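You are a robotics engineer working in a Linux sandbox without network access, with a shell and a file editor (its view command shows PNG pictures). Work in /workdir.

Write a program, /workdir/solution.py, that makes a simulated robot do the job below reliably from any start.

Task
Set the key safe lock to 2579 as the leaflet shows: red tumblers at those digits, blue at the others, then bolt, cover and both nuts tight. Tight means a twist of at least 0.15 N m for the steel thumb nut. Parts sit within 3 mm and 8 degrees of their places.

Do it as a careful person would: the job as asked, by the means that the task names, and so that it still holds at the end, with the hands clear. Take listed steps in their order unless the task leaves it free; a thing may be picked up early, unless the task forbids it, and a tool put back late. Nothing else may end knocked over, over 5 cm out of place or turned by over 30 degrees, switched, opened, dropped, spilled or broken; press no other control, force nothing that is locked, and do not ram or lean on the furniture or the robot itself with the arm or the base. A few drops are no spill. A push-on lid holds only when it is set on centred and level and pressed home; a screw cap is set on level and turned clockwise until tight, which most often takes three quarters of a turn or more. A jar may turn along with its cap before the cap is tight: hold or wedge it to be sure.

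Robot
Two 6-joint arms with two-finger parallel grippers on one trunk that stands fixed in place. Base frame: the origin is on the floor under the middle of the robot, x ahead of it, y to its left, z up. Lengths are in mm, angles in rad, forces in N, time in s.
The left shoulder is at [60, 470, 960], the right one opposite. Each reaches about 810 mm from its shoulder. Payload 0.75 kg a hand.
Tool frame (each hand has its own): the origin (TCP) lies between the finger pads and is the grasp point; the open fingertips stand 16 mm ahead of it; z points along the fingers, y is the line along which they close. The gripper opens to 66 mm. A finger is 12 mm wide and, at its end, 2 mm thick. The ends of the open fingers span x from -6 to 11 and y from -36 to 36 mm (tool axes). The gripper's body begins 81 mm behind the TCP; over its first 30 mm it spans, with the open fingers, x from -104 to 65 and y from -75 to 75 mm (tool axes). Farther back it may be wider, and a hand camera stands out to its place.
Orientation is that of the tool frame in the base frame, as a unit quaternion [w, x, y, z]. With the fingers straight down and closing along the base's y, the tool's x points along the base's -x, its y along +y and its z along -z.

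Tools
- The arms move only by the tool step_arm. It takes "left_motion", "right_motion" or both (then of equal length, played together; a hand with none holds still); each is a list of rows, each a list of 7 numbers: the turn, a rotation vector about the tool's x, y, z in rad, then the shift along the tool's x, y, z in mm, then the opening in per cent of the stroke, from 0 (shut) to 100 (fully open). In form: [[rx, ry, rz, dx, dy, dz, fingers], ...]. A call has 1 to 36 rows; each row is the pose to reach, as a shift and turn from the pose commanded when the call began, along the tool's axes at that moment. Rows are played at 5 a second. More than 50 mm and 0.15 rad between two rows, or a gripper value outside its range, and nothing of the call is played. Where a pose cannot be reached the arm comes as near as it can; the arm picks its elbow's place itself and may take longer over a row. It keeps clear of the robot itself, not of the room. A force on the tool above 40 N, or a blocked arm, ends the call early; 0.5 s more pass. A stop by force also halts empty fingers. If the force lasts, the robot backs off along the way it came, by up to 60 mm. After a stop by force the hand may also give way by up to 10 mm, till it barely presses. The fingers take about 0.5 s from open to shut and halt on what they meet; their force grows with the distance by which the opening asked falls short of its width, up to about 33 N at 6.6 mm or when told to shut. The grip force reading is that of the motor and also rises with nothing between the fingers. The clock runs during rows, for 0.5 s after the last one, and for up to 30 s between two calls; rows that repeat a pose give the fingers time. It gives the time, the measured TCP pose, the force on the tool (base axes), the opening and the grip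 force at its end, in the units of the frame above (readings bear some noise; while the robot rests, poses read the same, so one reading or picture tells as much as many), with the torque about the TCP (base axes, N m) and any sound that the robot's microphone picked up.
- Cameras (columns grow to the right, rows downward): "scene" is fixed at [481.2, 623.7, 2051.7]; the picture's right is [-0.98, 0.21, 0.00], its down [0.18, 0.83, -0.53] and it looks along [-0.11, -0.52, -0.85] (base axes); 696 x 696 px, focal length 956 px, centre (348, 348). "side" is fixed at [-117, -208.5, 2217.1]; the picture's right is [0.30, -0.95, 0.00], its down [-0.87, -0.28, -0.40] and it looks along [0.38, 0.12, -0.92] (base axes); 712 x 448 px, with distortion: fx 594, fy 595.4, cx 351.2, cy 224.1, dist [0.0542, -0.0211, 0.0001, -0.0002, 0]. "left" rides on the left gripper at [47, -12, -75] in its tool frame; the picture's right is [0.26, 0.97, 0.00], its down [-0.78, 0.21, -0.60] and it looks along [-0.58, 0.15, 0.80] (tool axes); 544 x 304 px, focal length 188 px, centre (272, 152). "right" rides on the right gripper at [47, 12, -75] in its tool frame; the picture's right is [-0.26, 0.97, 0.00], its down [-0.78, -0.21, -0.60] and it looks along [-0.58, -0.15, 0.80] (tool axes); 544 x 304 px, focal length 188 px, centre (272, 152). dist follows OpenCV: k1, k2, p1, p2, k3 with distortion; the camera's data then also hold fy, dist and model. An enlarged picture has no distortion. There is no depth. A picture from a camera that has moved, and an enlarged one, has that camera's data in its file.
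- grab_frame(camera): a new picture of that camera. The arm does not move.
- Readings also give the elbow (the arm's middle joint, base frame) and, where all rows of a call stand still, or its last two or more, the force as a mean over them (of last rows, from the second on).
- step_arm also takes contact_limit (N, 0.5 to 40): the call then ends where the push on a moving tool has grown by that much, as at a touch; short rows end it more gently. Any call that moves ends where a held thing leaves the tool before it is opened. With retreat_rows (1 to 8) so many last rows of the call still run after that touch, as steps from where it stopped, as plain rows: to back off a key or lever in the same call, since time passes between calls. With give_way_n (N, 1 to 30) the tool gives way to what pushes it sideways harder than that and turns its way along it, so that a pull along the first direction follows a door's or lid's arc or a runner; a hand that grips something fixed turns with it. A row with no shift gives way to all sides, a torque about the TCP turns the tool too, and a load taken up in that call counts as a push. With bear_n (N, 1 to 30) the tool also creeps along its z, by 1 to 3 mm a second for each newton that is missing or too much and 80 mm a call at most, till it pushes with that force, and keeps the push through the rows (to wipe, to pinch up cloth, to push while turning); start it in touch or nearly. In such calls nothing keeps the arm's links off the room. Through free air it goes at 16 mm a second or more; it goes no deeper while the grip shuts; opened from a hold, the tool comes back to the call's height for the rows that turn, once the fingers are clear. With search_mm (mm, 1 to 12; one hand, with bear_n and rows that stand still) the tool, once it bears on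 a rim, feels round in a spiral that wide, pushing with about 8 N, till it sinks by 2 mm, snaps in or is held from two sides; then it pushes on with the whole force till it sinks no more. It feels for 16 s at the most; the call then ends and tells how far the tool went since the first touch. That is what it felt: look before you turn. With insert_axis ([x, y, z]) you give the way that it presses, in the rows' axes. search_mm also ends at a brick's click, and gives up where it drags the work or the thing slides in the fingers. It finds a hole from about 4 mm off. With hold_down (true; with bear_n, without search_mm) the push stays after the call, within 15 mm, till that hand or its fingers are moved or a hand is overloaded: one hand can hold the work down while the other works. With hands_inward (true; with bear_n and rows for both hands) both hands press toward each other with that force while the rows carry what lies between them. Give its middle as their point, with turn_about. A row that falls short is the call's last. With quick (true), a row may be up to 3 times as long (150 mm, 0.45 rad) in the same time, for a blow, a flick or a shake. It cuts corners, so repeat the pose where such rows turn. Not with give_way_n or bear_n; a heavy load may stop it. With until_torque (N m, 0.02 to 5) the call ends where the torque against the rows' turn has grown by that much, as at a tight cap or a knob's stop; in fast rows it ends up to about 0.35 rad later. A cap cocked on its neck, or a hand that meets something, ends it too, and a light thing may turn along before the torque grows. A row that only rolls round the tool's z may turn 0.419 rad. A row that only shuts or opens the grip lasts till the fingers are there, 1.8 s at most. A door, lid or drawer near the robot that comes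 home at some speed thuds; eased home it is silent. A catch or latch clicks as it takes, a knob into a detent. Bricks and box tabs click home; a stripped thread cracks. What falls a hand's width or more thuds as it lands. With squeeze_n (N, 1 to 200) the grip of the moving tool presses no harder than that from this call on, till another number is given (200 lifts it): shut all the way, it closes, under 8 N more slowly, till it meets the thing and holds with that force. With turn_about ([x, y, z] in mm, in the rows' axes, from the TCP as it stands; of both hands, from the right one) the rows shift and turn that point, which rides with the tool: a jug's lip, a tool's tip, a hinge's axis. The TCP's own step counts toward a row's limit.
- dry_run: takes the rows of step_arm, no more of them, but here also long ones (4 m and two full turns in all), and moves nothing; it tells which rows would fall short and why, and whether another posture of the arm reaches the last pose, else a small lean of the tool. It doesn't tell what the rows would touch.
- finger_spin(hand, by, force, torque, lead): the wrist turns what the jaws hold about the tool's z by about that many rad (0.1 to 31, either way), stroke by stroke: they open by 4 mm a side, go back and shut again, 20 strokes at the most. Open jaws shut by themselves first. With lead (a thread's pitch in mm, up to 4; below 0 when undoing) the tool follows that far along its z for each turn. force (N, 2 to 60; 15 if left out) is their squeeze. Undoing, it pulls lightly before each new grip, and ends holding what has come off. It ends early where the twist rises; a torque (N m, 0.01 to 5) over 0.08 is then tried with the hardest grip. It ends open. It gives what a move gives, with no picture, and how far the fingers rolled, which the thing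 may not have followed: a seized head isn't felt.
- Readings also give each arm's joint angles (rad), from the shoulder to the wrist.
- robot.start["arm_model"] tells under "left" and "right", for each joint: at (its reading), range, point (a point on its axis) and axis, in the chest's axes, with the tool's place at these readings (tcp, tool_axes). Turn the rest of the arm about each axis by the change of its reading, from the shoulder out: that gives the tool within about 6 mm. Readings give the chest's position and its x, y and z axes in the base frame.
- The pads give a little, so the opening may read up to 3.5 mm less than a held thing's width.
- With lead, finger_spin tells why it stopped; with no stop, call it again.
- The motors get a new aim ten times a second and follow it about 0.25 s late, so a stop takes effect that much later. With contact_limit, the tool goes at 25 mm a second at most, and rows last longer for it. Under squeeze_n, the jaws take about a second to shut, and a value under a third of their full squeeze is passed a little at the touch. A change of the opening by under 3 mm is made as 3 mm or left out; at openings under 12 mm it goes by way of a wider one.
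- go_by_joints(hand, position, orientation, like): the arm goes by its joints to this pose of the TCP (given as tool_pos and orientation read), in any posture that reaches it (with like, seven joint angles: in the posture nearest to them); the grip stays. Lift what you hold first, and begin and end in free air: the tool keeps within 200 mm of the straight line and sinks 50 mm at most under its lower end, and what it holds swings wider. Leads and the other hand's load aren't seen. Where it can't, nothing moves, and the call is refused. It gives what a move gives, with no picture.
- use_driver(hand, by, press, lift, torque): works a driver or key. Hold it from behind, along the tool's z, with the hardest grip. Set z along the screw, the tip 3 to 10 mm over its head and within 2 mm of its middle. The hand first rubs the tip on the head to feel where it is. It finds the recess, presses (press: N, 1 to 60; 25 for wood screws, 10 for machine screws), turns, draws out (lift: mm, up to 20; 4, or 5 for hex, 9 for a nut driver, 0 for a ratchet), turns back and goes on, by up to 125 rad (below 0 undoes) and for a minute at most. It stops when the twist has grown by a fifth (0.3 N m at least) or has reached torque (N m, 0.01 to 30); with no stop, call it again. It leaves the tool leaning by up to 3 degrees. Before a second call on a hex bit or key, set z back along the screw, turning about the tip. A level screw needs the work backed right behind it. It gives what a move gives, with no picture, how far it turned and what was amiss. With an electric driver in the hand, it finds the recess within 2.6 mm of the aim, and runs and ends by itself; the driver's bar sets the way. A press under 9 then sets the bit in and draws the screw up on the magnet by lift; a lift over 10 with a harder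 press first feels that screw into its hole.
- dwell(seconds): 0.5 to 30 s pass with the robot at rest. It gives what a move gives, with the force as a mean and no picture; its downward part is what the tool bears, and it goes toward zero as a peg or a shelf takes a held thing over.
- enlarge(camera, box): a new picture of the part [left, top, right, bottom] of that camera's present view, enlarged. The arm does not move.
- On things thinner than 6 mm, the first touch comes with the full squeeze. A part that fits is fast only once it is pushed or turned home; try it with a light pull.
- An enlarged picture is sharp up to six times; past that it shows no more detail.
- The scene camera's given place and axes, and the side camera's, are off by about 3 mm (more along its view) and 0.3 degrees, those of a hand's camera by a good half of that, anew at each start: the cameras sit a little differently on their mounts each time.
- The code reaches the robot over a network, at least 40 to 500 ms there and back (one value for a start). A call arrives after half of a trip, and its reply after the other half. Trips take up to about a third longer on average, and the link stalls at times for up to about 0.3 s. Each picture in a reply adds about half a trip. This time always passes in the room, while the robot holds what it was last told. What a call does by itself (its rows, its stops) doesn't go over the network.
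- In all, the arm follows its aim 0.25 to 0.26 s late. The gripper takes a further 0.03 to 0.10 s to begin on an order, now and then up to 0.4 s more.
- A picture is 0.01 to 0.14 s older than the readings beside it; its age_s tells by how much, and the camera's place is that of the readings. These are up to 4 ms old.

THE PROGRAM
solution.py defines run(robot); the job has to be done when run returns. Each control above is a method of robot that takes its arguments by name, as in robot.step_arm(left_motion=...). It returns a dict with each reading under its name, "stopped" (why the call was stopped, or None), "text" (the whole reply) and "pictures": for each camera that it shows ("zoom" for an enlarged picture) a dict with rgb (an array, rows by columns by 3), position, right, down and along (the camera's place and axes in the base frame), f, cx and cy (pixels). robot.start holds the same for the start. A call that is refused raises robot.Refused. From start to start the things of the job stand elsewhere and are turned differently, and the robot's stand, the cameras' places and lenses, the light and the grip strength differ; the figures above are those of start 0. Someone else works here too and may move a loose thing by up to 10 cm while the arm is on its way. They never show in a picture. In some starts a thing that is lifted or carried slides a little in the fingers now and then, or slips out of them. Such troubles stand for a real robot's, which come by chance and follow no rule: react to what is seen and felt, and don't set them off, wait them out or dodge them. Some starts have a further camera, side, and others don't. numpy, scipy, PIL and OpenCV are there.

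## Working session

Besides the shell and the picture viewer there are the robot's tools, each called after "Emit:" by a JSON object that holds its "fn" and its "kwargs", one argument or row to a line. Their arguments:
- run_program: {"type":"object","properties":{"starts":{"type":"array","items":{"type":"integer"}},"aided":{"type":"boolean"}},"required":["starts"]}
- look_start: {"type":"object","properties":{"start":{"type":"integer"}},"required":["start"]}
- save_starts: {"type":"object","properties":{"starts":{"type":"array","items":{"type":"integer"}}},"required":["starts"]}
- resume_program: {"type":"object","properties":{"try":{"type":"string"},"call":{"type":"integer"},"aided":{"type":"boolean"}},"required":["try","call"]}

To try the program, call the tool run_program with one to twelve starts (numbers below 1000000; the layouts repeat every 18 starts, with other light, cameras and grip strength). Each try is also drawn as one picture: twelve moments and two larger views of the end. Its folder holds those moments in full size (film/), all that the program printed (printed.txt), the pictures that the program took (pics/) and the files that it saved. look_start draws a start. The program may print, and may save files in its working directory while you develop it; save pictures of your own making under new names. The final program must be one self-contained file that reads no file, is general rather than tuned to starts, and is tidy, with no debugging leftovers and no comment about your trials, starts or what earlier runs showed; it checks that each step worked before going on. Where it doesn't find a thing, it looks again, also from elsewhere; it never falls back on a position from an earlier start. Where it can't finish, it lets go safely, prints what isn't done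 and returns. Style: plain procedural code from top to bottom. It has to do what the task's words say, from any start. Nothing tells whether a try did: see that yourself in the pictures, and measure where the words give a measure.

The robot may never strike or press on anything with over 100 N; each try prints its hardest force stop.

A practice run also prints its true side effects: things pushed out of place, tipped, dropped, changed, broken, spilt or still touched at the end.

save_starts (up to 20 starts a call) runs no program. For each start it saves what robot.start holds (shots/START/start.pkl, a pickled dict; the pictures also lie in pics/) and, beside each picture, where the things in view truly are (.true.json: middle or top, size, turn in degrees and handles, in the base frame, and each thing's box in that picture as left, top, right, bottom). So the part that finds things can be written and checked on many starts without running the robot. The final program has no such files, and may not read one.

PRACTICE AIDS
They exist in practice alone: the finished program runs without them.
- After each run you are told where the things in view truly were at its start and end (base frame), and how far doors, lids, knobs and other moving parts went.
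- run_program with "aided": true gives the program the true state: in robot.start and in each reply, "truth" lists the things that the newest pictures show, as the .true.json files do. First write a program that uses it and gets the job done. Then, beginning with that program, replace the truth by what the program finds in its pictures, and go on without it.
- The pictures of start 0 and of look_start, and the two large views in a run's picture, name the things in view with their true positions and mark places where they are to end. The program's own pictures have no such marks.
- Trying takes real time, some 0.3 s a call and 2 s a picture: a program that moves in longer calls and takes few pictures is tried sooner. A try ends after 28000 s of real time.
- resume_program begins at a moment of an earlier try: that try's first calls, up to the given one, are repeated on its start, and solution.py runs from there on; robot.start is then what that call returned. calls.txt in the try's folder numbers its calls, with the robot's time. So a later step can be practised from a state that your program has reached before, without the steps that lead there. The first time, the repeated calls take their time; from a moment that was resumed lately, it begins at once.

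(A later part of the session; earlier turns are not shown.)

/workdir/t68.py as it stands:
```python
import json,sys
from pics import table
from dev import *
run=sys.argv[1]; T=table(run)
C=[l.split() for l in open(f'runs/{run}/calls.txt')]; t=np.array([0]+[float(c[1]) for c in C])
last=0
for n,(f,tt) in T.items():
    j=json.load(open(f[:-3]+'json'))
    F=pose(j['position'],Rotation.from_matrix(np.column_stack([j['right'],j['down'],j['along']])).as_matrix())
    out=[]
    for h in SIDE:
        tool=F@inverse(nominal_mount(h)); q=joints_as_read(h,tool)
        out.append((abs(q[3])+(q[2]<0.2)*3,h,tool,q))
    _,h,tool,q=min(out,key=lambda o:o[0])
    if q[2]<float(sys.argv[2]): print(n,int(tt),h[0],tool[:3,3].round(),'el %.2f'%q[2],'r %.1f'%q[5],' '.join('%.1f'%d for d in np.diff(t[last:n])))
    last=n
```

Emit:
{"fn": "resume_program", "kwargs": {
  "try": "030_start85",
  "call": 820
}}

```text
start 85: the program ran to its end; ended at 1588 s after 0 calls; force stops 0; side effects: ks nut0 is still touched; picture: runs/038_start85/film.png
truly, at the start (base frame, mm): blue tumbler middle [487.0, 96.0, 925.0], turned -90.0 degrees; red tumbler middle [487.0, 198.0, 925.0], turned -90.0 degrees; blue tumbler middle [381.0, 61.0, 919.0], turned -132.0 degrees; blue tumbler middle [364.0, 219.0, 919.0], turned -150.0 degrees; red tumbler middle [388.0, 24.0, 919.0], turned 175.0 degrees; blue tumbler middle [516.0, 23.0, 919.0], turned -80.0 degrees; red tumbler middle [546.0, 83.0, 919.0], turned 39.0 degrees; blue tumbler middle [467.0, 24.0, 919.0], turned -82.0 degrees; red tumbler middle [389.0, 111.0, 919.0], turned 180.0 degrees; blue tumbler middle [518.0, 165.0, 919.0], turned -93.0 degrees; brass latch bolt middle [397.0, -442.0, 919.0],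 turned 2.0 degrees; black lock cover middle [478.0, -301.0, 920.0], turned 82.0 degrees; steel thumb nut middle [386.0, -194.0, 912.0], turned -8.0 degrees; steel thumb nut middle [401.0, -364.0, 912.0], turned -43.0 degrees; key safe door middle [473.0, -96.0, 934.0], turned -90.0 degrees; tumbler block middle [463.0, 130.0, 912.0], turned -90.0 degrees
truly, at the end (base frame, mm): red tumbler middle [456.0, -107.0, 933.0], turned -90.0 degrees; blue tumbler middle [489.0, -107.0, 933.0], turned -90.0 degrees; blue tumbler middle [456.0, -129.0, 933.0], turned -90.0 degrees; red tumbler middle [489.0, -63.0, 933.0], turned 90.0 degrees; blue tumbler middle [490.0, -85.0, 933.0], turned -90.0 degrees; red tumbler middle [490.0, -129.0, 933.0], turned 90.0 degrees; blue tumbler middle [490.0, -41.0, 933.0], turned -90.0 degrees; red tumbler middle [456.0, -63.0, 933.0], turned 90.0 degrees; blue tumbler middle [456.0, -85.0, 933.0], turned -90.0 degrees; brass latch bolt middle [473.0, -175.0, 933.0], turned 90.0 degrees; black lock cover middle [473.0, -85.0, 948.0], turned 90.0 degrees; steel thumb nut middle [472.0, -21.0, 978.0], turned 104.0 degrees; steel thumb nut middle [401.0, -364.0, 912.0], turned -43.0 degrees; key safe door middle [473.0, -96.0, 934.0], turned -90.0 degrees; tumbler block middle [463.0, 130.0, 912.0], turned -90.0 degrees; key safe leaflet middle [670.0, 40.0, 1038.0], turned -90.0 degrees
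truly, parts that move: guide book drawer slides from 0 (shut) to 275 (open) mm: 0 at the start, 0 to 0 on the way, 0 at the end
{'stopped': None, 'time': 1588.0, 'right_tool_pos': [469.6, -23.2, 995.4], 'right_orientation': [-0.084, 0.81, 0.566, 0.128], 'right_wrist_force': [2.0, 2.8, 2.3], 'right_wrist_torque': [-0.14, 0.3, 0.05], 'right_opening': 21.1, 'right_grasp_force': 32.6, 'right_joint angles': [0.791, 0.794, 0.0, 0.583, 0.119, 1.48, 2.716], 'right_elbow': [240.1, -287.9, 1128.1]}
```

Emit:
{"fn": "resume_program", "kwargs": {
  "try": "030_start85",
  "call": 1059
}}

```text
start 85: the program ran to its end; ended at 1919 s after 0 calls; force stops 1, the hardest at 112 N; side effects: none; picture: runs/039_start85/film.png
truly, at the start (base frame, mm): blue tumbler middle [487.0, 96.0, 925.0], turned -90.0 degrees; red tumbler middle [487.0, 198.0, 925.0], turned -90.0 degrees; blue tumbler middle [381.0, 61.0, 919.0], turned -132.0 degrees; blue tumbler middle [364.0, 219.0, 919.0], turned -150.0 degrees; red tumbler middle [388.0, 24.0, 919.0], turned 175.0 degrees; blue tumbler middle [516.0, 23.0, 919.0], turned -80.0 degrees; red tumbler middle [546.0, 83.0, 919.0], turned 39.0 degrees; blue tumbler middle [467.0, 24.0, 919.0], turned -82.0 degrees; red tumbler middle [389.0, 111.0, 919.0], turned 180.0 degrees; blue tumbler middle [518.0, 165.0, 919.0], turned -93.0 degrees; brass latch bolt middle [397.0, -442.0, 919.0], turned 2.0 degrees; black lock cover middle [478.0, -301.0, 920.0], turned 82.0 degrees; steel thumb nut middle [386.0, -194.0, 912.0], turned -8.0 degrees; steel thumb nut middle [401.0, -364.0, 912.0], turned -43.0 degrees; key safe door middle [473.0, -96.0, 934.0], turned -90.0 degrees; tumbler block middle [463.0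, 130.0, 912.0], turned -90.0 degrees
truly, at the end (base frame, mm): brass latch bolt middle [472.0, -174.0, 933.0], turned 91.0 degrees; black lock cover middle [470.0, -85.0, 948.0], turned 91.0 degrees; steel thumb nut middle [469.0, -20.0, 963.0], turned -133.0 degrees; steel thumb nut middle [401.0, -364.0, 912.0], turned -43.0 degrees; key safe door middle [470.0, -95.0, 934.0], turned -89.0 degrees; tumbler block middle [463.0, 130.0, 912.0], turned -90.0 degrees; key safe leaflet middle [670.0, 40.0, 1038.0], turned -90.0 degrees; guide book drawer middle [502.0, -250.0, 787.0], slid to 0.0 (shut 0.0, open 275.0); door key middle [518.0, 349.0, 912.0], turned -70.0 degrees; key tray middle [518.0, 350.0, 927.0], turned -85.0 degrees; first aid drawer middle [502.0, -250.0, 627.0], slid to 0.0 (shut 0.0, open 275.0); guest soap drawer middle [502.0, 350.0, 787.0], slid to 0.0 (shut 0.0, open 275.0)
truly, parts that move: guide book drawer slides from 0 (shut) to 275 (open) mm: 0 at the start, 0 to 0 on the way, 0 at the end; guest soap drawer slides from 0 (shut) to 275 (open) mm: 0 at the start, 0 to 0 on the way, 0 at the end; first aid drawer slides from 0 (shut) to 275 (open) mm: 0 at the start, 0 to 0 on the way, 0 at the end
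{'stopped': None, 'time': 1919.0, 'right_tool_pos': [465.4, -21.1, 977.0], 'right_orientation': [0.139, -0.694, 0.706, 0.021], 'right_wrist_force': [12.9, 15.5, 5.1], 'right_wrist_torque': [-0.24, 0.21, -0.02], 'right_opening': 34.8, 'right_grasp_force': 0.1, 'right_joint angles': [0.827, 0.771, 0.0, 0.682, 0.026, 1.408, -0.728], 'right_elbow': [230.1, -284.9, 1134.1]}
```

Emit:
{"fn": "resume_program", "kwargs": {
  "try": "030_start85",
  "call": 933
}}

```text
start 85: the program ran to its end; ended at 1751 s after 0 calls; force stops 0; side effects: none; picture: runs/040_start85/film.png
truly, at the start (base frame, mm): blue tumbler middle [487.0, 96.0, 925.0], turned -90.0 degrees; red tumbler middle [487.0, 198.0, 925.0], turned -90.0 degrees; blue tumbler middle [381.0, 61.0, 919.0], turned -132.0 degrees; blue tumbler middle [364.0, 219.0, 919.0], turned -150.0 degrees; red tumbler middle [388.0, 24.0, 919.0], turned 175.0 degrees; blue tumbler middle [516.0, 23.0, 919.0], turned -80.0 degrees; red tumbler middle [546.0, 83.0, 919.0], turned 39.0 degrees; blue tumbler middle [467.0, 24.0, 919.0], turned -82.0 degrees; red tumbler middle [389.0, 111.0, 919.0], turned 180.0 degrees; blue tumbler middle [518.0, 165.0, 919.0], turned -93.0 degrees; brass latch bolt middle [397.0, -442.0, 919.0], turned 2.0 degrees; black lock cover middle [478.0, -301.0, 920.0], turned 82.0 degrees; steel thumb nut middle [386.0, -194.0, 912.0], turned -8.0 degrees; steel thumb nut middle [401.0, -364.0, 912.0], turned -43.0 degrees; key safe door middle [473.0, -96.0, 934.0], turned -90.0 degrees; tumbler block middle [463.0, 130.0, 912.0], turned -90.0 degrees
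truly, at the end (base frame, mm): brass latch bolt middle [473.0, -175.0, 933.0], turned 90.0 degrees; black lock cover middle [473.0, -84.0, 948.0], turned 91.0 degrees; steel thumb nut middle [473.0, -20.0, 965.0], turned -64.0 degrees; steel thumb nut middle [401.0, -364.0, 912.0], turned -43.0 degrees; key safe door middle [473.0, -95.0, 934.0], turned -90.0 degrees; tumbler block middle [463.0, 130.0, 912.0], turned -90.0 degrees; key safe leaflet middle [670.0, 40.0, 1038.0], turned -90.0 degrees; guide book drawer middle [502.0, -250.0, 787.0], slid to 0.0 (shut 0.0, open 275.0); door key middle [518.0, 349.0, 912.0], turned -70.0 degrees; key tray middle [518.0, 350.0, 927.0], turned -85.0 degrees; first aid drawer middle [502.0, -250.0, 627.0], slid to 0.0 (shut 0.0, open 275.0); guest soap drawer middle [502.0, 350.0, 787.0], slid to 0.0 (shut 0.0, open 275.0)
truly, parts that move: guide book drawer slides from 0 (shut) to 275 (open) mm: 0 at the start, 0 to 0 on the way, 0 at the end; guest soap drawer slides from 0 (shut) to 275 (open) mm: 0 at the start, 0 to 0 on the way, 0 at the end; first aid drawer slides from 0 (shut) to 275 (open) mm: 0 at the start, 0 to 0 on the way, 0 at the end
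{'stopped': None, 'time': 1751.2, 'right_tool_pos': [468.5, -22.9, 982.6], 'right_orientation': [0.145, -0.66, 0.737, 0.022], 'right_wrist_force': [-7.8, -7.6, -5.3], 'right_wrist_torque': [0.22, -0.27, -0.01], 'right_opening': 34.8, 'right_grasp_force': 0.1, 'right_joint angles': [0.826, 0.761, 0.0, 0.684, 0.016, 1.401, -0.635], 'right_elbow': [230.1, -285.9, 1136.1]}
```

```bash
cd /workdir && ls && cat exp/peek.py && wc -l src/*.py && cat src/65_screw.py
```

```text
dev.py
ed.py
exp
lib0.py
mk.sh
mkfinal.py
old
pics
pics.py
runs
shots
show.py
solution.py
src
start0
sumn.sh
t1.py
t10.py
t11.py
t12.py
t13.py
t14.py
t15.py
t16.py
t17.py
t18.py
t19.py
t2.py
t20.py
t21.py
t22.py
t23.py
t24.py
t25.py
t26.py
t27.py
t28.py
t29.py
t3.py
t30.py
t31.py
t32.py
t33.py
t4.py
t40.py
t41.py
t42.py
t43.py
t44.py
t45.py
t46.py
t5.py
t50.py
t51.py
t52.py
t53.py
t54.py
t6.py
t60.py
t61.py
t62.py
t63.py
t64.py
t65.py
t66.py
t67.py
t68.py
t69.py
t7.py
t8.py
t9.py
tools_log.py
tools_montage.py
tools_reach.py
tools_truth.py
tools_view.py
v
def run(robot):
    print({k: v for k, v in robot.start.items() if k in ("stopped", "time") or k.startswith("right_") or "sound" in k})
  187 src/10_geometry.py
  148 src/20_motion.py
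  358 src/30_vision.py
   53 src/35_calibrate.py
   57 src/37_find.py
   99 src/40_travel.py
  186 src/45_survey.py
  116 src/50_plan.py
  257 src/60_handle.py
  184 src/65_screw.py
  187 src/70_job.py
 1832 total


# ---------------------------------------------------------------- screwing a nut down

NUT_OPENING, PITCH = 35.0, 1.0
COVER_TOP = DOOR_TOP + 2 * COVER[2]
TIGHT = 0.15                                    # N m
MOST_SLOPE = 0.17                               # of the line between the fingers, while they turn a nut


def rolled(hand, joints, angle):
    """The joints with the tool turned about its own axis; clockwise for a tool that points down."""
    return joints + np.eye(6)[5] * SIDE[hand] * angle


def stroke_room(hand, nut, way):
    """How far the hand can roll this way round the nut, clear of all else and with its fingers about level."""
    points, room = hand_points(NUT_OPENING)
    bodies = obstacles(nut, cell.door, *(part for part in cell.things if part.seated))
    slope = abs(true_tool(hand, cell.arms[hand].aim)[2, 1])
    for angle in np.arange(0, 2 * np.pi, 0.05):
        joints = rolled(hand, cell.arms[hand].aim, way * (angle + 0.05))
        tool = true_tool(hand, joints)
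        slope_before, slope = slope, abs(tool[2, 1])
        if (way * SIDE[hand] * joints[5] > 2.8 or slope > max(MOST_SLOPE, slope_before)
                or clearance(tool, points, room, bodies) < 3):
            break
    return way * angle


def find_nut(hand, nut):
    """Measure where the nut is under the open fingers. Returns whether it was made out."""
    for doubt in (2, 10):
        view = close_view(hand, "nut", nut.frame, 6 + 3 * doubt)
        hide_behind(view, [])
        found = locate([view], "nut", nut.frame, pose(nut.frame[:3, 3]), [doubt, doubt, 1, 0.003, 0.003, 0.003], 1.0)
        trace("nut", found.share, found.length, found.change[:3], found.frame[2, 3], edge_agreement([view], "nut", found.frame[None], 0.5, 300))
        if found.share > 0.6 and edge_agreement([view], "nut", found.frame[None], 0.5, 300) > 0.26:
            nut.frame = pose(found.frame[:3, 3])
            return True
    return False


def on_nut(hand):
    return abs(cell.arms[hand].opening - 21.3) < 2


def hover(hand):
    """Aim a little above the tool, so that the shoulder's friction holds it at its height."""
    arm = cell.arms[hand]
    glide(hand, raised(hand, arm.aim, trailing(hand) + 0.014 * lever(hand, arm.joints)))


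def pose_on_nut(hand, nut):
    """The pose in which to hold the nut. The hand leans as far as it takes to keep the elbow well bent; a
    straighter arm is put up with where the hand can then still roll all round. It stays rolled as it is,
    unless it leans so far that it needs the middle of the roll's range to keep its fingers level."""
    now = tool_now(hand)[:3, :3]
    upright = turn(unit(np.cross(Z, now[:, 2])) * np.arccos(min(1, -now[2, 2]))) @ now
    for lean in np.arange(0, 0.45, 0.01):
        rotation = turn(lean * unit(np.cross(nut.frame[:3, 3] - shoulder(hand), Z))) @ upright
        place = np.r_[nut.frame[:2, 3], max(nut.frame[2, 3], lowest_grip(lean)) + 2.5]
        tool = pose(place - rotation @ GRIP_POINT, rotation)
        joints = joints_for(hand, tool)
        if joints[2] > JOINT_LOW[2] + (0 if 0.1 < lean < MOST_SLOPE - 0.015 else 0.2):
            break
    if lean > MOST_SLOPE and abs(joints[5]) > 1.5:
        return true_tool(hand, joints * [1, 1, 1, 1, 1, 0])
    return tool


def lowest_grip(lean):
    """The least height of the grip at which the fingers clear the cover."""
    return COVER_TOP + 6.5 + 18 * lean


def regrip(hand, nut):
    """Centre the open fingers on the nut, clear of the cover, and shut them. Returns whether they hold it."""
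    arm = cell.arms[hand]
    for _ in range(8):
        if not find_nut(hand, nut):
            return False
        tool = pose_on_nut(hand, nut)
        height, lowest = mapped(tool, GRIP_POINT)[2], lowest_grip(np.hypot(*tool[:2, 2]))
        trace("regrip", landing_error(hand, arm.joints, tool, GRIP_POINT)[:2], height_of(hand, GRIP_POINT) - height, np.hypot(*tool[:2, 2]))
        if height_of(hand, GRIP_POINT) < max(lowest, height - 5) or not on_target(hand, tool, GRIP_POINT, 1.5):
            lift(hand)
            settle(hand, tool, GRIP_POINT, 20, 0.7)
        elif height_of(hand, GRIP_POINT) < height + 2:
            set_fingers(hand, 0)
            return on_nut(hand)
        if on_target(hand, tool, GRIP_POINT, 2.5):
            lower(hand, GRIP_POINT, height + 1, 12)
            hover(hand)
    return False


def bear_on(hand):
    """Press the held nut lightly onto its stud: until the thread holds it, it would rise with the hand."""
    lower(hand, TIP, height_of(hand, TIP) - 6, 8)
    ease(hand, 4)


def stroke(hand, nut, step):
    """Roll the nut clockwise as far as there is room. Returns whether it ran freely all the way."""
    arm = cell.arms[hand]
    goal = rolled(hand, raised(hand, arm.aim, min(0, trailing(hand))), stroke_room(hand, nut, 1))
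    path = in_steps(hand, [arm.aim, goal], angle=step)
    return all(play(hand, path[first:first + 20], until_torque=0.1) and arm.twist < 0.14 and on_nut(hand)
               for first in range(0, len(path), 20))


def twist_in_steps(hand):
    """Roll on clockwise by small steps. Returns the twist that the wrist then reads, its friction included."""
    arm, twists = cell.arms[hand], []
    for _ in range(7):
        play(hand, [rolled(hand, arm.aim, 0.025)] * 2)
        twists.append(arm.twist)
    trace("twists", np.array(twists))
    return sorted(twists)[-3]


def roll_back(hand, nut, short):
    """Open the fingers and turn them back round the nut, or above it if they have come off its middle.
    Stopping short makes them meet its ridges differently."""
    arm = cell.arms[hand]
    astray = np.hypot(*(mapped(tool_now(hand), GRIP_POINT) - nut.frame[:3, 3])[:2]) > 4 or not on_nut(hand)
    set_fingers(hand, NUT_OPENING)
    hover(hand)
    room = stroke_room(hand, nut, -1)
    if astray:
        lift(hand)
    glide(hand, rolled(hand, arm.aim, min(0, room + short)), angle=0.3)


def is_tight(seat):
    """Two tests must pass the twist asked for, and the better one by more than the nut took to run freely.
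    That margin shrinks from test to test, since a weak grip slips early."""
    tests = sorted(seat.twists)
    margin = np.median(seat.friction or 0.08) + 0.06 - 0.005 * len(tests)
    return len(tests) > 1 and tests[-2] > TIGHT + 0.02 and tests[-1] > TIGHT + margin


def screw_down(hand, seat, nut):
    """Turn the nut down its stud, stroke by stroke, until the fingers slip on it. Returns whether it is tight."""
    arm = cell.arms[hand]
    for _ in range(100):
        if seat.turns > 12 or arm.grip and not regrip(hand, nut):
            break
        starting = seat.turns < 1.5
        nearly_down = seat.turns > 5 or not starting and underside("nut", nut.frame)[2] < COVER_TOP + 3.5
        if starting:
            bear_on(hand)
        start = arm.joints[5]
        free = stroke(hand, nut, 0.06 if nearly_down else 0.14)
        turns = abs(arm.joints[5] - start) / (2 * np.pi)
        seat.turns, nut.frame = seat.turns + turns, shifted(nut.frame, -Z * PITCH * turns)
        trace("stroke", turns, seat.turns, free, arm.twist, trailing(hand), height_of(hand, TIP), arm.opening)
        if turns > 0.05 and not nearly_down:
            seat.friction.append(abs(arm.twist))
        if on_nut(hand) and starting:
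            bear_on(hand)
        elif on_nut(hand) and (nearly_down and not free or seat.turns > 7.5):
            seat.twists.append(twist_in_steps(hand))
        elif free:
            seat.twists = []
        roll_back(hand, nut, 0.13 * (len(seat.twists) % 3))
        trace("friction", arm.twist)
        if is_tight(seat):
            return True
    return False


def reach_for_nut(nut, seat):
    """Bring an open hand over a nut that is on its stud. Returns the hand, if it finds the nut there."""
    nut.frame = pose(nut.frame[:3, 3])
    move = cheapest_route(nut, seat, [])
    if not move:
        return None
    hand = move.grasp.hand
    if not travel(hand, raised(hand, joints_for(hand, move.end @ move.grasp.tool), 35)):
        return None
    set_fingers(hand, NUT_OPENING)
    return hand if find_nut(hand, nut) else None
```

```bash
cd /workdir && cat src/70_job.py
```

```text
# ---------------------------------------------------------------- the job

CODE = "2579"
MOST_TRIES = 20                                 # moves for one seat


def seat_for(name, kind, place, depth, push):
    """A part's place on the door. It lies depth below the way in, and push of that is gone by pushing."""
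    return SimpleNamespace(name=name, kind=kind, frame=pose(place), depth=depth, push=push, part=None, tries=0,
                           turns=0.0, friction=[], twists=[])


def seats_in_order():
    return ([seat_for("red tumbler at " + digit, "red", SLOTS[digit], 14, 14) for digit in CODE]
            + [seat_for("blue tumbler at " + digit, "blue", SLOTS[digit], 14, 14) for digit in SLOTS
               if digit not in CODE]
            + [seat_for("bolt", "bolt", POCKET, 14, 14),
               seat_for("cover", "cover", np.mean(STUDS, axis=0) + COVER[2] * Z, STUD_HEIGHT, STUD_HEIGHT - 2)]
            + [seat_for(name, "nut", stud + (2 * COVER[2] + NUT[2]) * Z, STUD_HEIGHT - 2 * COVER[2], 7)
               for name, stud in zip(("left nut", "right nut"), STUDS)])


def set_up(robot):
    cell.robot, cell.cameras, cell.things = robot, robot.start["pictures"], []
    cell.wood = {camera: (175, 130, 68) for camera in ("scene", *SIDE)}
    cell.arms = {hand: SimpleNamespace(errors=np.zeros(21), bias=np.zeros(6), finger_ends=None, grip=STROKE,
                                       held=None, parked=True, shaken=False) for hand in SIDE}
    note_readings(robot.start)
    for hand, arm in cell.arms.items():
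        arm.aim = arm.joints.copy()
        arm.parking = joints_as_read(hand, pose([250, -470 * SIDE[hand], 1100], FINGERS_DOWN))


def get_bearings():
    """Find the door, calibrate the arms on it (or on the block, where it is too far) and find the parts."""
    for arm in cell.arms.values():
        arm.errors, arm.sightings, arm.ready, arm.parked = np.zeros(21), [], False, True
    if not find_door():
        return False
    for hand in SIDE:
        park(hand)
    for hand in ("right", "left"):
        learn_arm(hand, cell.door)
    if not cell.arms["right"].ready:
        return False
    if not cell.arms["left"].ready:
        survey(WORK_AREA[0], (100, 330))
        for block in things_of("block"):
            learn_arm("left", block)
    survey(*WORK_AREA)
    cell.front = np.clip(min(mapped(inverse(cell.origin), found.frame[:3, 3])[0] for found in cell.things), -95, -60)
    trace("survey", {kind: len(things_of(kind)) for kind in COUNTS})
    return True


def at_seat(part, seat):
    return np.linalg.norm((part.frame - cell.door.frame @ seat.frame)[:2, 3]) < 8


def choose_part(seat):
    """The part to work on next: one that is at the seat or lies in the way on the door, else the easiest."""
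    def trouble(part):
        return (not at_seat(part, seat), part.failures, underside(part.kind, part.frame)[2] < BENCH + 10,
                part.frame[2, 2] < 0.9, np.linalg.norm((part.frame - cell.door.frame @ seat.frame)[:3, 3]))

    return min((part for part in things_of(seat.kind) if not part.seated), key=trouble, default=None)


def sits_home(views, seat, part, door):
    """Whether the views show the part down in its seat."""
    for view in views:
        hide_behind(view, obstacles(part), 0.3)
    expected = nearest_alike(part.kind, door @ seat.frame, part.frame)
    found = locate(views, part.kind, expected, expected, [0.4, 0.4, len(views), 0.015, 0.015, 0.015], 0.8)
    trace("home", seat.name, found.share, found.length, found.change * [1, 1, 1, 1e3, 1e3, 1e3], filled(views, part.kind, found.frame[None]))
    likeness = (filled(views, part.kind, found.frame[None]) if part.kind in PEGS
                else edge_agreement(views, part.kind, found.frame[None], 0.5, 300))[0]
    trace("likeness", likeness)
    return found.share > 0.5 and likeness > 0.2 and abs(found.change[2]) < 3.5 and np.hypot(*found.change[:2]) < 2


def check_seat(hand, seat, part):
    """Look whether the part that was let go sits home: from above it first, then from other sides."""
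    part.frame, part.seated = nearest_alike(part.kind, cell.door.frame @ seat.frame, part.frame), True
    set_fingers(hand, 50)
    door = door_as_seen(hand, seat.frame[:3, 3])
    if door is not None and sits_home([close_view(hand, part.kind, part.frame, 10)], seat, part, door):
        return True
    search_for_door()
    views = list(tour(hand, mapped(part.frame, CORNERS * (BOXES[part.kind][0][1] + 12)), 170, 3))
    part.seated = sits_home(views, seat, part, cell.door.frame)
    return part.seated


def check_before_cover(seats, cover, cover_seat):
    """From where the cover will be held, measure the door and see that all parts under it are still in.
    Returns whether they are."""
    move = plan_move(cover, cover_seat)
    hand = move.grasp.hand if move and move.final else nearer_hand(cell.door.frame[:3, 3])
    views = list(tour(hand, mapped(cell.door.frame, CORNERS * [45, 95, 14]), 190, 2))
    for seat in [seat for seat in seats if seat.part]:
        if not sits_home(views, seat, seat.part, cell.door.frame) and not check_seat(hand, seat, seat.part):
            search_for(seat.part)
            seat.part = None
            return False
    if move and move.final:
        travel(hand, raised(hand, joints_for(hand, shifted(move.end, STUD_HEIGHT * Z) @ move.grasp.tool), 12))
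        door_as_seen(hand, np.mean(STUDS, axis=0), [100])
    return True


def confirm(hand, seat, part):
    if check_seat(hand, seat, part):
        seat.part = part
    else:
        search_for(part)


def tighten(hand, seat, nut):
    """Screw down the nut that is on the seat's stud. The door may creep meanwhile; the nut shows how far."""
    tight = screw_down(hand, seat, nut)
    set_fingers(hand, NUT_OPENING)
    lift(hand)
    note_door(shifted(cell.door.frame, (nut.frame - cell.door.frame @ seat.frame)[:3, 3]))
    if tight:
        confirm(hand, seat, nut)


def move_part(part, seat):
    """Take the part and put it in its seat, or down where it can be taken better."""
    move = pick(part, seat)
    if not move:
        search_for(part)
        return
    hand, arm = move.grasp.hand, cell.arms[move.grasp.hand]
    if not move.final:
        set_on_bench(hand, move.end)
    elif not insert(hand, seat, move.end):
        set_on_bench(hand)
        search_for_door()
        search_for(part)
    elif seat.kind == "nut":
        part.frame, arm.held = pose((tool_now(hand) @ arm.hold)[:3, 3]), None
        seat.turns, seat.twists = 0.0, []
        tighten(hand, seat, part)
    else:
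        let_go(hand)
        confirm(hand, seat, part)


def work_on(seat, seats):
    """Make one move toward filling the seat: look for its part, bring it nearer, put it in or tighten it."""
    part = choose_part(seat)
    if not part:
        survey(*WORK_AREA, 4, 230)
    elif seat.kind == "nut" and at_seat(part, seat):
        hand = reach_for_nut(part, seat)
        if hand:
            tighten(hand, seat, part)
        else:
            search_for_door()
            search_for(part)
    elif seat.kind != "cover" or check_before_cover(seats, part, seat):
        move_part(part, seat)


def fill_seats(seats):
    """Fill the seats in their order. Nothing is put on over a seat that could not be filled."""
    while seat := next((seat for seat in seats if not seat.part), None):
        if seat.tries == MOST_TRIES:
            return
        checkpoint(seat.name)
        seat.tries += 1
        work_on(seat, seats)


def run(robot):
    set_up(robot)
    seats = seats_in_order()
    if get_bearings() or get_bearings():
        fill_seats(seats)
    for hand in SIDE:
        park(hand)
    undone = [seat.name for seat in seats if not seat.part]
    print("Not done: " + ", ".join(undone) if undone else "The lock is set to " + CODE + " and both nuts are tight.")
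```

```bash
cd /workdir && cat src/20_motion.py && python t68.py runs/030_start85 5 2>/dev/null | head -5; ls runs | tail -40; sed -n 925,1065p runs/030_start85/calls.txt
```

```text
# ---------------------------------------------------------------- moving

DITHER = np.array([9, 0, 16, 14, 16, 14]) * 1e-3
FADING = (1, -1, 0.8, -0.65, 0.5, -0.35, 0.2, -0.1, 0)
SHOULDER = np.eye(6)[1]


def note_readings(reply):
    for hand, arm in cell.arms.items():
        w, x, y, z = reply[hand + "_orientation"]
        tool = pose(reply[hand + "_tool_pos"], Rotation.from_quat([x, y, z, w]).as_matrix())
        arm.joints = joints_as_read(hand, tool)
        arm.opening = reply[hand + "_opening"]
        arm.twist = -np.dot(reply[hand + "_wrist_torque"], tool[:3, 2])


def tool_now(hand):
    return true_tool(hand, cell.arms[hand].joints)


def lever(hand, joints):
    """Millimetres by which the tool sinks for a radian at the shoulder."""
    return max(200.0, np.linalg.norm((tool_as_read(hand, joints)[:3, 3] - shoulder(hand))[:2]))


def raised(hand, joints, height):
    return joints - SHOULDER * height / lever(hand, joints)


def play(hand, path, **options):
    """Aim the joints at each row of the path in turn. Returns whether all rows were played."""
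    arm = cell.arms[hand]
    for first in range(0, len(path), 20):
        part = path[first:first + 20]
        start = tool_as_read(hand, arm.aim)
        changes = [change_between(start, tool_as_read(hand, joints)) for joints in part]
        rows = [[float(v) for v in (*change[3:], *change[:3], 100 * arm.grip / STROKE)] for change in changes]
        try:
            reply = cell.robot.step_arm(**{hand + "_motion": rows}, **options)
        except cell.robot.Refused:
            return False
        note_readings(reply)
        if reply["stopped"] or any("out of reach" in key for key in reply):
            arm.aim, arm.bias = arm.joints.copy(), np.zeros(6)
            return False
        arm.aim = part[-1].copy()
    return True


def in_steps(hand, waypoints, step=30.0, angle=0.12):
    """Rows through the waypoints, straight in the joints, none longer than step and angle."""
    path = []
    for first, second in zip(waypoints, waypoints[1:]):
        probes = [tool_as_read(hand, first + (second - first) * share) for share in np.linspace(0, 1, 7)]
        changes = np.array([change_between(a, b) for a, b in zip(probes, probes[1:])])
        count = 6.3 * max(np.linalg.norm(changes[:, :3], axis=1).max() / step,
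                          np.linalg.norm(changes[:, 3:], axis=1).max() / angle)
        path += [first + (second - first) * share for share in np.linspace(0, 1, int(count) + 2)[1:]]
    return path


def glide(hand, joints, step=30.0, angle=0.12, **options):
    return play(hand, in_steps(hand, [cell.arms[hand].aim, joints], step, angle), **options)


def set_fingers(hand, opening):
    arm = cell.arms[hand]
    arm.grip = opening
    return play(hand, [arm.aim] * 2)


def height_of(hand, point):
    """The present height of a point that rides on the tool."""
    return mapped(tool_now(hand), point)[2]


def landing_error(hand, joints, tool, point):
    """How a point of the tool would miss its goal if the shoulder alone took it there: x, y and three turns."""
    wanted = mapped(tool, point)
    for _ in range(2):
        joints = raised(hand, joints, wanted[2] - mapped(true_tool(hand, joints), point)[2])
    landed = true_tool(hand, joints)
    return np.r_[(mapped(landed, point) - wanted)[:2], turn_vector(landed[:3, :3] @ tool[:3, :3].T)]


def on_target(hand, tool, point, tolerance):
    error = landing_error(hand, cell.arms[hand].joints, tool, point)
    return np.linalg.norm(error[:2]) < tolerance and np.linalg.norm(error[2:]) < 0.012 + 0.02 * tolerance


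def settle(hand, tool, point, lift, tolerance):
    """Come to rest lift above a tool pose, such that sinking by the shoulder will hit it.

    Friction stops the joints short of their aims. A fading shake frees them, and what is still
    missing is added to the aims. The last millimetre is left to the wrist, which is finer.
    """
    arm, weights = cell.arms[hand], np.array([10, 10, 100, 100, 100])
    for _ in range(10 if slack(joints_for(hand, tool)) > -0.1 else 0):
        error = landing_error(hand, arm.joints, tool, point)
        too_high = height_of(hand, point) - mapped(tool, point)[2] - lift
        if arm.shaken and on_target(hand, tool, point, tolerance) and abs(too_high) < 5:
            return True
        slopes = np.column_stack([landing_error(hand, arm.joints + 1e-3 * step, tool, point) - error
                                  for step in np.eye(6)[3:]]) * 1e3
        wrist = np.linalg.lstsq(slopes * weights[:, None], -error * weights, rcond=None)[0]
        fine = arm.shaken and abs(too_high) < 5 and np.linalg.norm((error + slopes @ wrist)[2:]) < 0.01
        goal = np.r_[arm.joints[:3], arm.joints[3:] + wrist] if fine else raised(hand, joints_for(hand, tool), lift)
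        moving = np.arange(6) >= 3 * fine
        aim = np.where(moving, goal + arm.bias, arm.aim)
        way = [arm.aim, raised(hand, aim, 30), aim] if too_high <= -5 else [arm.aim, aim]
        if not play(hand, in_steps(hand, way, 10) + [aim + DITHER * moving * size for size in FADING]):
            return False
        arm.bias = np.clip(arm.bias + 0.6 * moving * np.clip(goal - arm.joints, -0.03, 0.03), -0.035, 0.035)
        arm.shaken = True
        trace("settle", _, fine, landing_error(hand, arm.joints, tool, point) * [1, 1, 1e3, 1e3, 1e3], round(height_of(hand, point) - mapped(tool, point)[2] - lift, 1), arm.bias * 1e3)
    return False


def trailing(hand):
    """By how much the tool's aim lies deeper than the tool has come."""
    arm = cell.arms[hand]
    return (tool_as_read(hand, arm.joints) - tool_as_read(hand, arm.aim))[2, 3]


def pressing(hand):
    """How hard the tool presses down, in millimetres of lag that both the tool and the shoulder show."""
    arm = cell.arms[hand]
    return min(trailing(hand), (arm.aim - arm.joints - arm.bias)[1] * lever(hand, arm.joints))


def ease(hand, press=0.0):
    """Take back the aim until the tool presses no harder than this."""
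    if pressing(hand) > press + 1:
        glide(hand, raised(hand, cell.arms[hand].aim, pressing(hand) - press))


def lower(hand, point, height, press):
    """Sink by the shoulder alone until a point of the tool is at this height, or the aim lies press
    deeper than the tool has come. Returns how much of the way is left."""
    arm = cell.arms[hand]
    for _ in range(25):
        left, lag = height_of(hand, point) - height, pressing(hand)
        trace("lower", round(left, 1), round(lag, 1), mapped(tool_now(hand), point)[:2], cell.robot.last.get(hand + "_wrist_force"))
        if left < 0.8 or lag > press or not glide(hand, raised(hand, arm.aim, -np.clip(0.6 * left, 1.5, 8)), 3):
            break
    return height_of(hand, point) - height
023_start62
024_start20
024_start42
024_start46
024_start47
024_start48
024_start49
024_start51
024_start53
024_start67
024_start76
024_start77
024_start95
025_start49
026_start49
027_start95
028_start53
029_start49
030_start113
030_start21
030_start43
030_start45
030_start50
030_start52
030_start55
030_start56
030_start69
030_start85
030_start89
030_start94
031_start85
032_start45
033_start45
034_start45
035_start45
036_start85
037_start85
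038_start85
039_start85
040_start85
925 1744.4 s step_arm
926 1745.6 s step_arm
927 1746.9 s step_arm
928 1748.0 s step_arm
929 1748.8 s step_arm
930 1749.0 s enlarge
931 1750.1 s step_arm
932 1751.0 s step_arm
933 1751.2 s enlarge
934 1752.7 s step_arm
935 1753.8 s step_arm
936 1754.8 s step_arm
937 1755.9 s step_arm
938 1757.0 s step_arm
939 1758.1 s step_arm
940 1759.0 s step_arm
941 1763.8 s step_arm
942 1764.8 s step_arm
943 1765.9 s step_arm
944 1766.8 s step_arm
945 1768.0 s step_arm
946 1768.9 s step_arm
947 1770.6 s step_arm
948 1770.8 s enlarge
949 1772.3 s step_arm
950 1773.3 s step_arm
951 1774.4 s step_arm
952 1775.8 s step_arm
953 1776.9 s step_arm
954 1778.0 s step_arm
955 1779.0 s step_arm
956 1780.1 s step_arm
957 1781.0 s step_arm
958 1785.6 s step_arm
959 1786.7 s step_arm
960 1787.8 s step_arm
961 1789.1 s step_arm
962 1790.0 s step_arm
963 1791.5 s step_arm
964 1791.6 s enlarge
965 1794.1 s step_arm
966 1797.4 s step_arm
967 1798.7 s step_arm
968 1800.0 s step_arm
969 1801.0 s step_arm
970 1801.8 s step_arm
971 1802.7 s step_arm
972 1803.6 s step_arm
973 1804.5 s step_arm
974 1804.6 s enlarge
975 1806.1 s step_arm
976 1807.2 s step_arm
977 1808.3 s step_arm
978 1809.3 s step_arm
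979 1810.4 s step_arm
980 1811.5 s step_arm
981 1812.6 s step_arm
982 1813.6 s step_arm
983 1814.5 s step_arm
984 1818.4 s step_arm
985 1819.5 s step_arm
986 1820.5 s step_arm
987 1821.4 s step_arm
988 1823.5 s step_arm
989 1824.4 s step_arm
990 1826.0 s step_arm
991 1826.2 s enlarge
992 1828.8 s step_arm
993 1831.8 s step_arm
994 1835.9 s step_arm
995 1837.2 s step_arm
996 1838.5 s step_arm
997 1839.5 s step_arm
998 1840.4 s step_arm
999 1841.3 s step_arm
1000 1841.5 s enlarge
1001 1843.0 s step_arm
1002 1844.1 s step_arm
1003 1845.2 s step_arm
1004 1846.2 s step_arm
1005 1847.3 s step_arm
1006 1848.3 s step_arm
1007 1849.5 s step_arm
1008 1850.6 s step_arm
1009 1851.9 s step_arm
1010 1853.0 s step_arm
1011 1856.8 s step_arm
1012 1858.0 s step_arm
1013 1859.1 s step_arm
1014 1860.1 s step_arm
1015 1861.0 s step_arm
1016 1862.1 s step_arm
1017 1863.0 s step_arm
1018 1864.7 s step_arm
1019 1864.8 s enlarge
1020 1867.5 s step_arm
1021 1870.6 s step_arm
1022 1873.3 s step_arm
1023 1874.8 s step_arm
1024 1876.0 s step_arm
1025 1877.3 s step_arm
1026 1878.2 s step_arm
1027 1879.1 s step_arm
1028 1880.0 s step_arm
1029 1880.3 s enlarge
1030 1881.8 s step_arm
1031 1882.9 s step_arm
1032 1883.9 s step_arm
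1033 1885.0 s step_arm
1034 1886.1 s step_arm
1035 1887.2 s step_arm
1036 1888.1 s step_arm
1037 1892.4 s step_arm
1038 1893.5 s step_arm
1039 1894.5 s step_arm
1040 1895.4 s step_arm
1041 1896.7 s step_arm
1042 1897.6 s step_arm
1043 1899.2 s step_arm
1044 1899.4 s enlarge
1045 1900.9 s step_arm
1046 1902.0 s step_arm
1047 1903.2 s step_arm
1048 1904.3 s step_arm
1049 1905.3 s step_arm
1050 1906.4 s step_arm
1051 1907.3 s step_arm
1052 1912.0 s step_arm
1053 1913.1 s step_arm
1054 1914.2 s step_arm
1055 1915.1 s step_arm
1056 1916.3 s step_arm
1057 1917.2 s step_arm
1058 1918.9 s step_arm
1059 1919.0 s enlarge
1060 1920.6 s step_arm
1061 1924.8 s step_arm
1062 1926.1 s step_arm
1063 1927.0 s step_arm
1064 1928.7 s step_arm
1065 1928.8 s enlarge
```

Emit:
{"fn": "resume_program", "kwargs": {
  "try": "030_start85",
  "call": 964
}}

```text
start 85: the program ran to its end; ended at 1792 s after 0 calls; force stops 1, the hardest at 112 N; side effects: none; picture: runs/041_start85/film.png
truly, at the start (base frame, mm): blue tumbler middle [487.0, 96.0, 925.0], turned -90.0 degrees; red tumbler middle [487.0, 198.0, 925.0], turned -90.0 degrees; blue tumbler middle [381.0, 61.0, 919.0], turned -132.0 degrees; blue tumbler middle [364.0, 219.0, 919.0], turned -150.0 degrees; red tumbler middle [388.0, 24.0, 919.0], turned 175.0 degrees; blue tumbler middle [516.0, 23.0, 919.0], turned -80.0 degrees; red tumbler middle [546.0, 83.0, 919.0], turned 39.0 degrees; blue tumbler middle [467.0, 24.0, 919.0], turned -82.0 degrees; red tumbler middle [389.0, 111.0, 919.0], turned 180.0 degrees; blue tumbler middle [518.0, 165.0, 919.0], turned -93.0 degrees; brass latch bolt middle [397.0, -442.0, 919.0], turned 2.0 degrees; black lock cover middle [478.0, -301.0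, 920.0], turned 82.0 degrees; steel thumb nut middle [386.0, -194.0, 912.0], turned -8.0 degrees; steel thumb nut middle [401.0, -364.0, 912.0], turned -43.0 degrees; key safe door middle [473.0, -96.0, 934.0], turned -90.0 degrees; tumbler block middle [463.0, 130.0, 912.0], turned -90.0 degrees
truly, at the end (base frame, mm): brass latch bolt middle [472.0, -175.0, 933.0], turned 90.0 degrees; black lock cover middle [472.0, -85.0, 948.0], turned 91.0 degrees; steel thumb nut middle [471.0, -21.0, 964.0], turned 163.0 degrees; steel thumb nut middle [401.0, -364.0, 912.0], turned -43.0 degrees; key safe door middle [472.0, -96.0, 934.0], turned -90.0 degrees; tumbler block middle [463.0, 130.0, 912.0], turned -90.0 degrees; key safe leaflet middle [670.0, 40.0, 1038.0], turned -90.0 degrees; guide book drawer middle [502.0, -250.0, 787.0], slid to 0.0 (shut 0.0, open 275.0); door key middle [518.0, 349.0, 912.0], turned -70.0 degrees; key tray middle [518.0, 350.0, 927.0], turned -85.0 degrees; guest soap drawer middle [502.0, 350.0, 787.0], slid to 0.0 (shut 0.0, open 275.0); first aid drawer middle [502.0, -250.0, 627.0], slid to 0.0 (shut 0.0, open 275.0)
truly, parts that move: guide book drawer slides from 0 (shut) to 275 (open) mm: 0 at the start, 0 to 0 on the way, 0 at the end; first aid drawer slides from 0 (shut) to 275 (open) mm: 0 at the start, 0 to 0 on the way, 0 at the end; guest soap drawer slides from 0 (shut) to 275 (open) mm: 0 at the start, 0 to 0 on the way, 0 at the end
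{'stopped': None, 'time': 1791.6, 'right_tool_pos': [466.6, -20.9, 983.1], 'right_orientation': [0.142, -0.656, 0.741, 0.024], 'right_wrist_force': [1.7, 3.0, 2.9], 'right_wrist_torque': [-0.21, 0.24, -0.02], 'right_opening': 34.4, 'right_grasp_force': 0.1, 'right_joint angles': [0.829, 0.77, 0.0, 0.667, 0.016, 1.417, -0.62], 'right_elbow': [230.1, -283.9, 1134.1]}
```

Emit:
{"fn": "resume_program", "kwargs": {
  "try": "030_start85",
  "call": 957
}}

```text
start 85: the program ran to its end; ended at 1781 s after 0 calls; force stops 0; side effects: ks nut0 is still touched; picture: runs/042_start85/film.png
truly, at the start (base frame, mm): blue tumbler middle [487.0, 96.0, 925.0], turned -90.0 degrees; red tumbler middle [487.0, 198.0, 925.0], turned -90.0 degrees; blue tumbler middle [381.0, 61.0, 919.0], turned -132.0 degrees; blue tumbler middle [364.0, 219.0, 919.0], turned -150.0 degrees; red tumbler middle [388.0, 24.0, 919.0], turned 175.0 degrees; blue tumbler middle [516.0, 23.0, 919.0], turned -80.0 degrees; red tumbler middle [546.0, 83.0, 919.0], turned 39.0 degrees; blue tumbler middle [467.0, 24.0, 919.0], turned -82.0 degrees; red tumbler middle [389.0, 111.0, 919.0], turned 180.0 degrees; blue tumbler middle [518.0, 165.0, 919.0], turned -93.0 degrees; brass latch bolt middle [397.0, -442.0, 919.0], turned 2.0 degrees; black lock cover middle [478.0, -301.0, 920.0], turned 82.0 degrees; steel thumb nut middle [386.0, -194.0, 912.0], turned -8.0 degrees; steel thumb nut middle [401.0, -364.0, 912.0], turned -43.0 degrees; key safe door middle [473.0, -96.0, 934.0], turned -90.0 degrees; tumbler block middle [463.0, 130.0, 912.0], turned -90.0 degrees
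truly, at the end (base frame, mm): brass latch bolt middle [472.0, -175.0, 933.0], turned 91.0 degrees; black lock cover middle [472.0, -84.0, 948.0], turned 91.0 degrees; steel thumb nut middle [471.0, -20.0, 964.0], turned -134.0 degrees; steel thumb nut middle [401.0, -364.0, 912.0], turned -43.0 degrees; key safe door middle [472.0, -95.0, 934.0], turned -89.0 degrees; tumbler block middle [463.0, 130.0, 912.0], turned -90.0 degrees; key safe leaflet middle [670.0, 40.0, 1038.0], turned -90.0 degrees; guide book drawer middle [502.0, -250.0, 787.0], slid to 0.0 (shut 0.0, open 275.0); door key middle [518.0, 349.0, 912.0], turned -70.0 degrees; key tray middle [518.0, 350.0, 927.0], turned -85.0 degrees; first aid drawer middle [502.0, -250.0, 627.0], slid to 0.0 (shut 0.0, open 275.0); guest soap drawer middle [502.0, 350.0, 787.0], slid to 0.0 (shut 0.0, open 275.0)
truly, parts that move: guide book drawer slides from 0 (shut) to 275 (open) mm: 0 at the start, 0 to 0 on the way, 0 at the end; first aid drawer slides from 0 (shut) to 275 (open) mm: 0 at the start, 0 to 0 on the way, 0 at the end; guest soap drawer slides from 0 (shut) to 275 (open) mm: 0 at the start, 0 to 0 on the way, 0 at the end
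{'stopped': None, 'time': 1781.0, 'right_tool_pos': [468.2, -22.3, 975.5], 'right_orientation': [0.137, -0.661, 0.738, 0.023], 'right_wrist_force': [-19.4, -19.2, 0.4], 'right_wrist_torque': [0.29, -0.18, -0.01], 'right_opening': 21.5, 'right_grasp_force': 32.7, 'right_joint angles': [0.826, 0.778, 0.0, 0.674, 0.019, 1.412, -0.635], 'right_elbow': [232.0, -284.0, 1132.2]}
```

Emit:
{"fn": "resume_program", "kwargs": {
  "try": "030_start85",
  "call": 958
}}

```text
start 85: the program ran to its end; ended at 1786 s after 0 calls; force stops 0; side effects: ks cover is still touched; ks nut0 is still touched; picture: runs/043_start85/film.png
truly, at the start (base frame, mm): blue tumbler middle [487.0, 96.0, 925.0], turned -90.0 degrees; red tumbler middle [487.0, 198.0, 925.0], turned -90.0 degrees; blue tumbler middle [381.0, 61.0, 919.0], turned -132.0 degrees; blue tumbler middle [364.0, 219.0, 919.0], turned -150.0 degrees; red tumbler middle [388.0, 24.0, 919.0], turned 175.0 degrees; blue tumbler middle [516.0, 23.0, 919.0], turned -80.0 degrees; red tumbler middle [546.0, 83.0, 919.0], turned 39.0 degrees; blue tumbler middle [467.0, 24.0, 919.0], turned -82.0 degrees; red tumbler middle [389.0, 111.0, 919.0], turned 180.0 degrees; blue tumbler middle [518.0, 165.0, 919.0], turned -93.0 degrees; brass latch bolt middle [397.0, -442.0, 919.0], turned 2.0 degrees; black lock cover middle [478.0, -301.0, 920.0], turned 82.0 degrees; steel thumb nut middle [386.0, -194.0, 912.0], turned -8.0 degrees; steel thumb nut middle [401.0, -364.0, 912.0], turned -43.0 degrees; key safe door middle [473.0, -96.0, 934.0], turned -90.0 degrees; tumbler block middle [463.0, 130.0, 912.0], turned -90.0 degrees
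truly, at the end (base frame, mm): brass latch bolt middle [472.0, -175.0, 933.0], turned 91.0 degrees; black lock cover middle [472.0, -84.0, 948.0], turned 91.0 degrees; steel thumb nut middle [471.0, -20.0, 964.0], turned 163.0 degrees; steel thumb nut middle [401.0, -364.0, 912.0], turned -43.0 degrees; key safe door middle [472.0, -95.0, 934.0], turned -89.0 degrees; tumbler block middle [463.0, 130.0, 912.0], turned -90.0 degrees; key safe leaflet middle [670.0, 40.0, 1038.0], turned -90.0 degrees; guide book drawer middle [502.0, -250.0, 787.0], slid to 0.0 (shut 0.0, open 275.0); door key middle [518.0, 349.0, 912.0], turned -70.0 degrees; key tray middle [518.0, 350.0, 927.0], turned -85.0 degrees; first aid drawer middle [502.0, -250.0, 627.0], slid to 0.0 (shut 0.0, open 275.0); guest soap drawer middle [502.0, 350.0, 787.0], slid to 0.0 (shut 0.0, open 275.0)
truly, parts that move: guide book drawer slides from 0 (shut) to 275 (open) mm: 0 at the start, 0 to 0 on the way, 0 at the end; first aid drawer slides from 0 (shut) to 275 (open) mm: 0 at the start, 0 to 0 on the way, 0 at the end; guest soap drawer slides from 0 (shut) to 275 (open) mm: 0 at the start, 0 to 0 on the way, 0 at the end
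{'stopped': 'stopped in row 10 (right hand): the torque grew by the amount asked; the commanded pose is now the measured one', 'time': 1785.6, 'right_tool_pos': [467.2, -21.0, 973.5], 'right_orientation': [0.104, -0.169, 0.976, 0.09], 'right_wrist_force': [1.5, 3.0, 1.6], 'right_wrist_torque': [-0.07, 0.06, -0.07], 'right_opening': 21.1, 'right_grasp_force': 32.7, 'right_joint angles': [0.829, 0.782, 0.0, 0.672, 0.017, 1.412, 0.483], 'right_elbow': [231.0, -283.0, 1131.2]}
```

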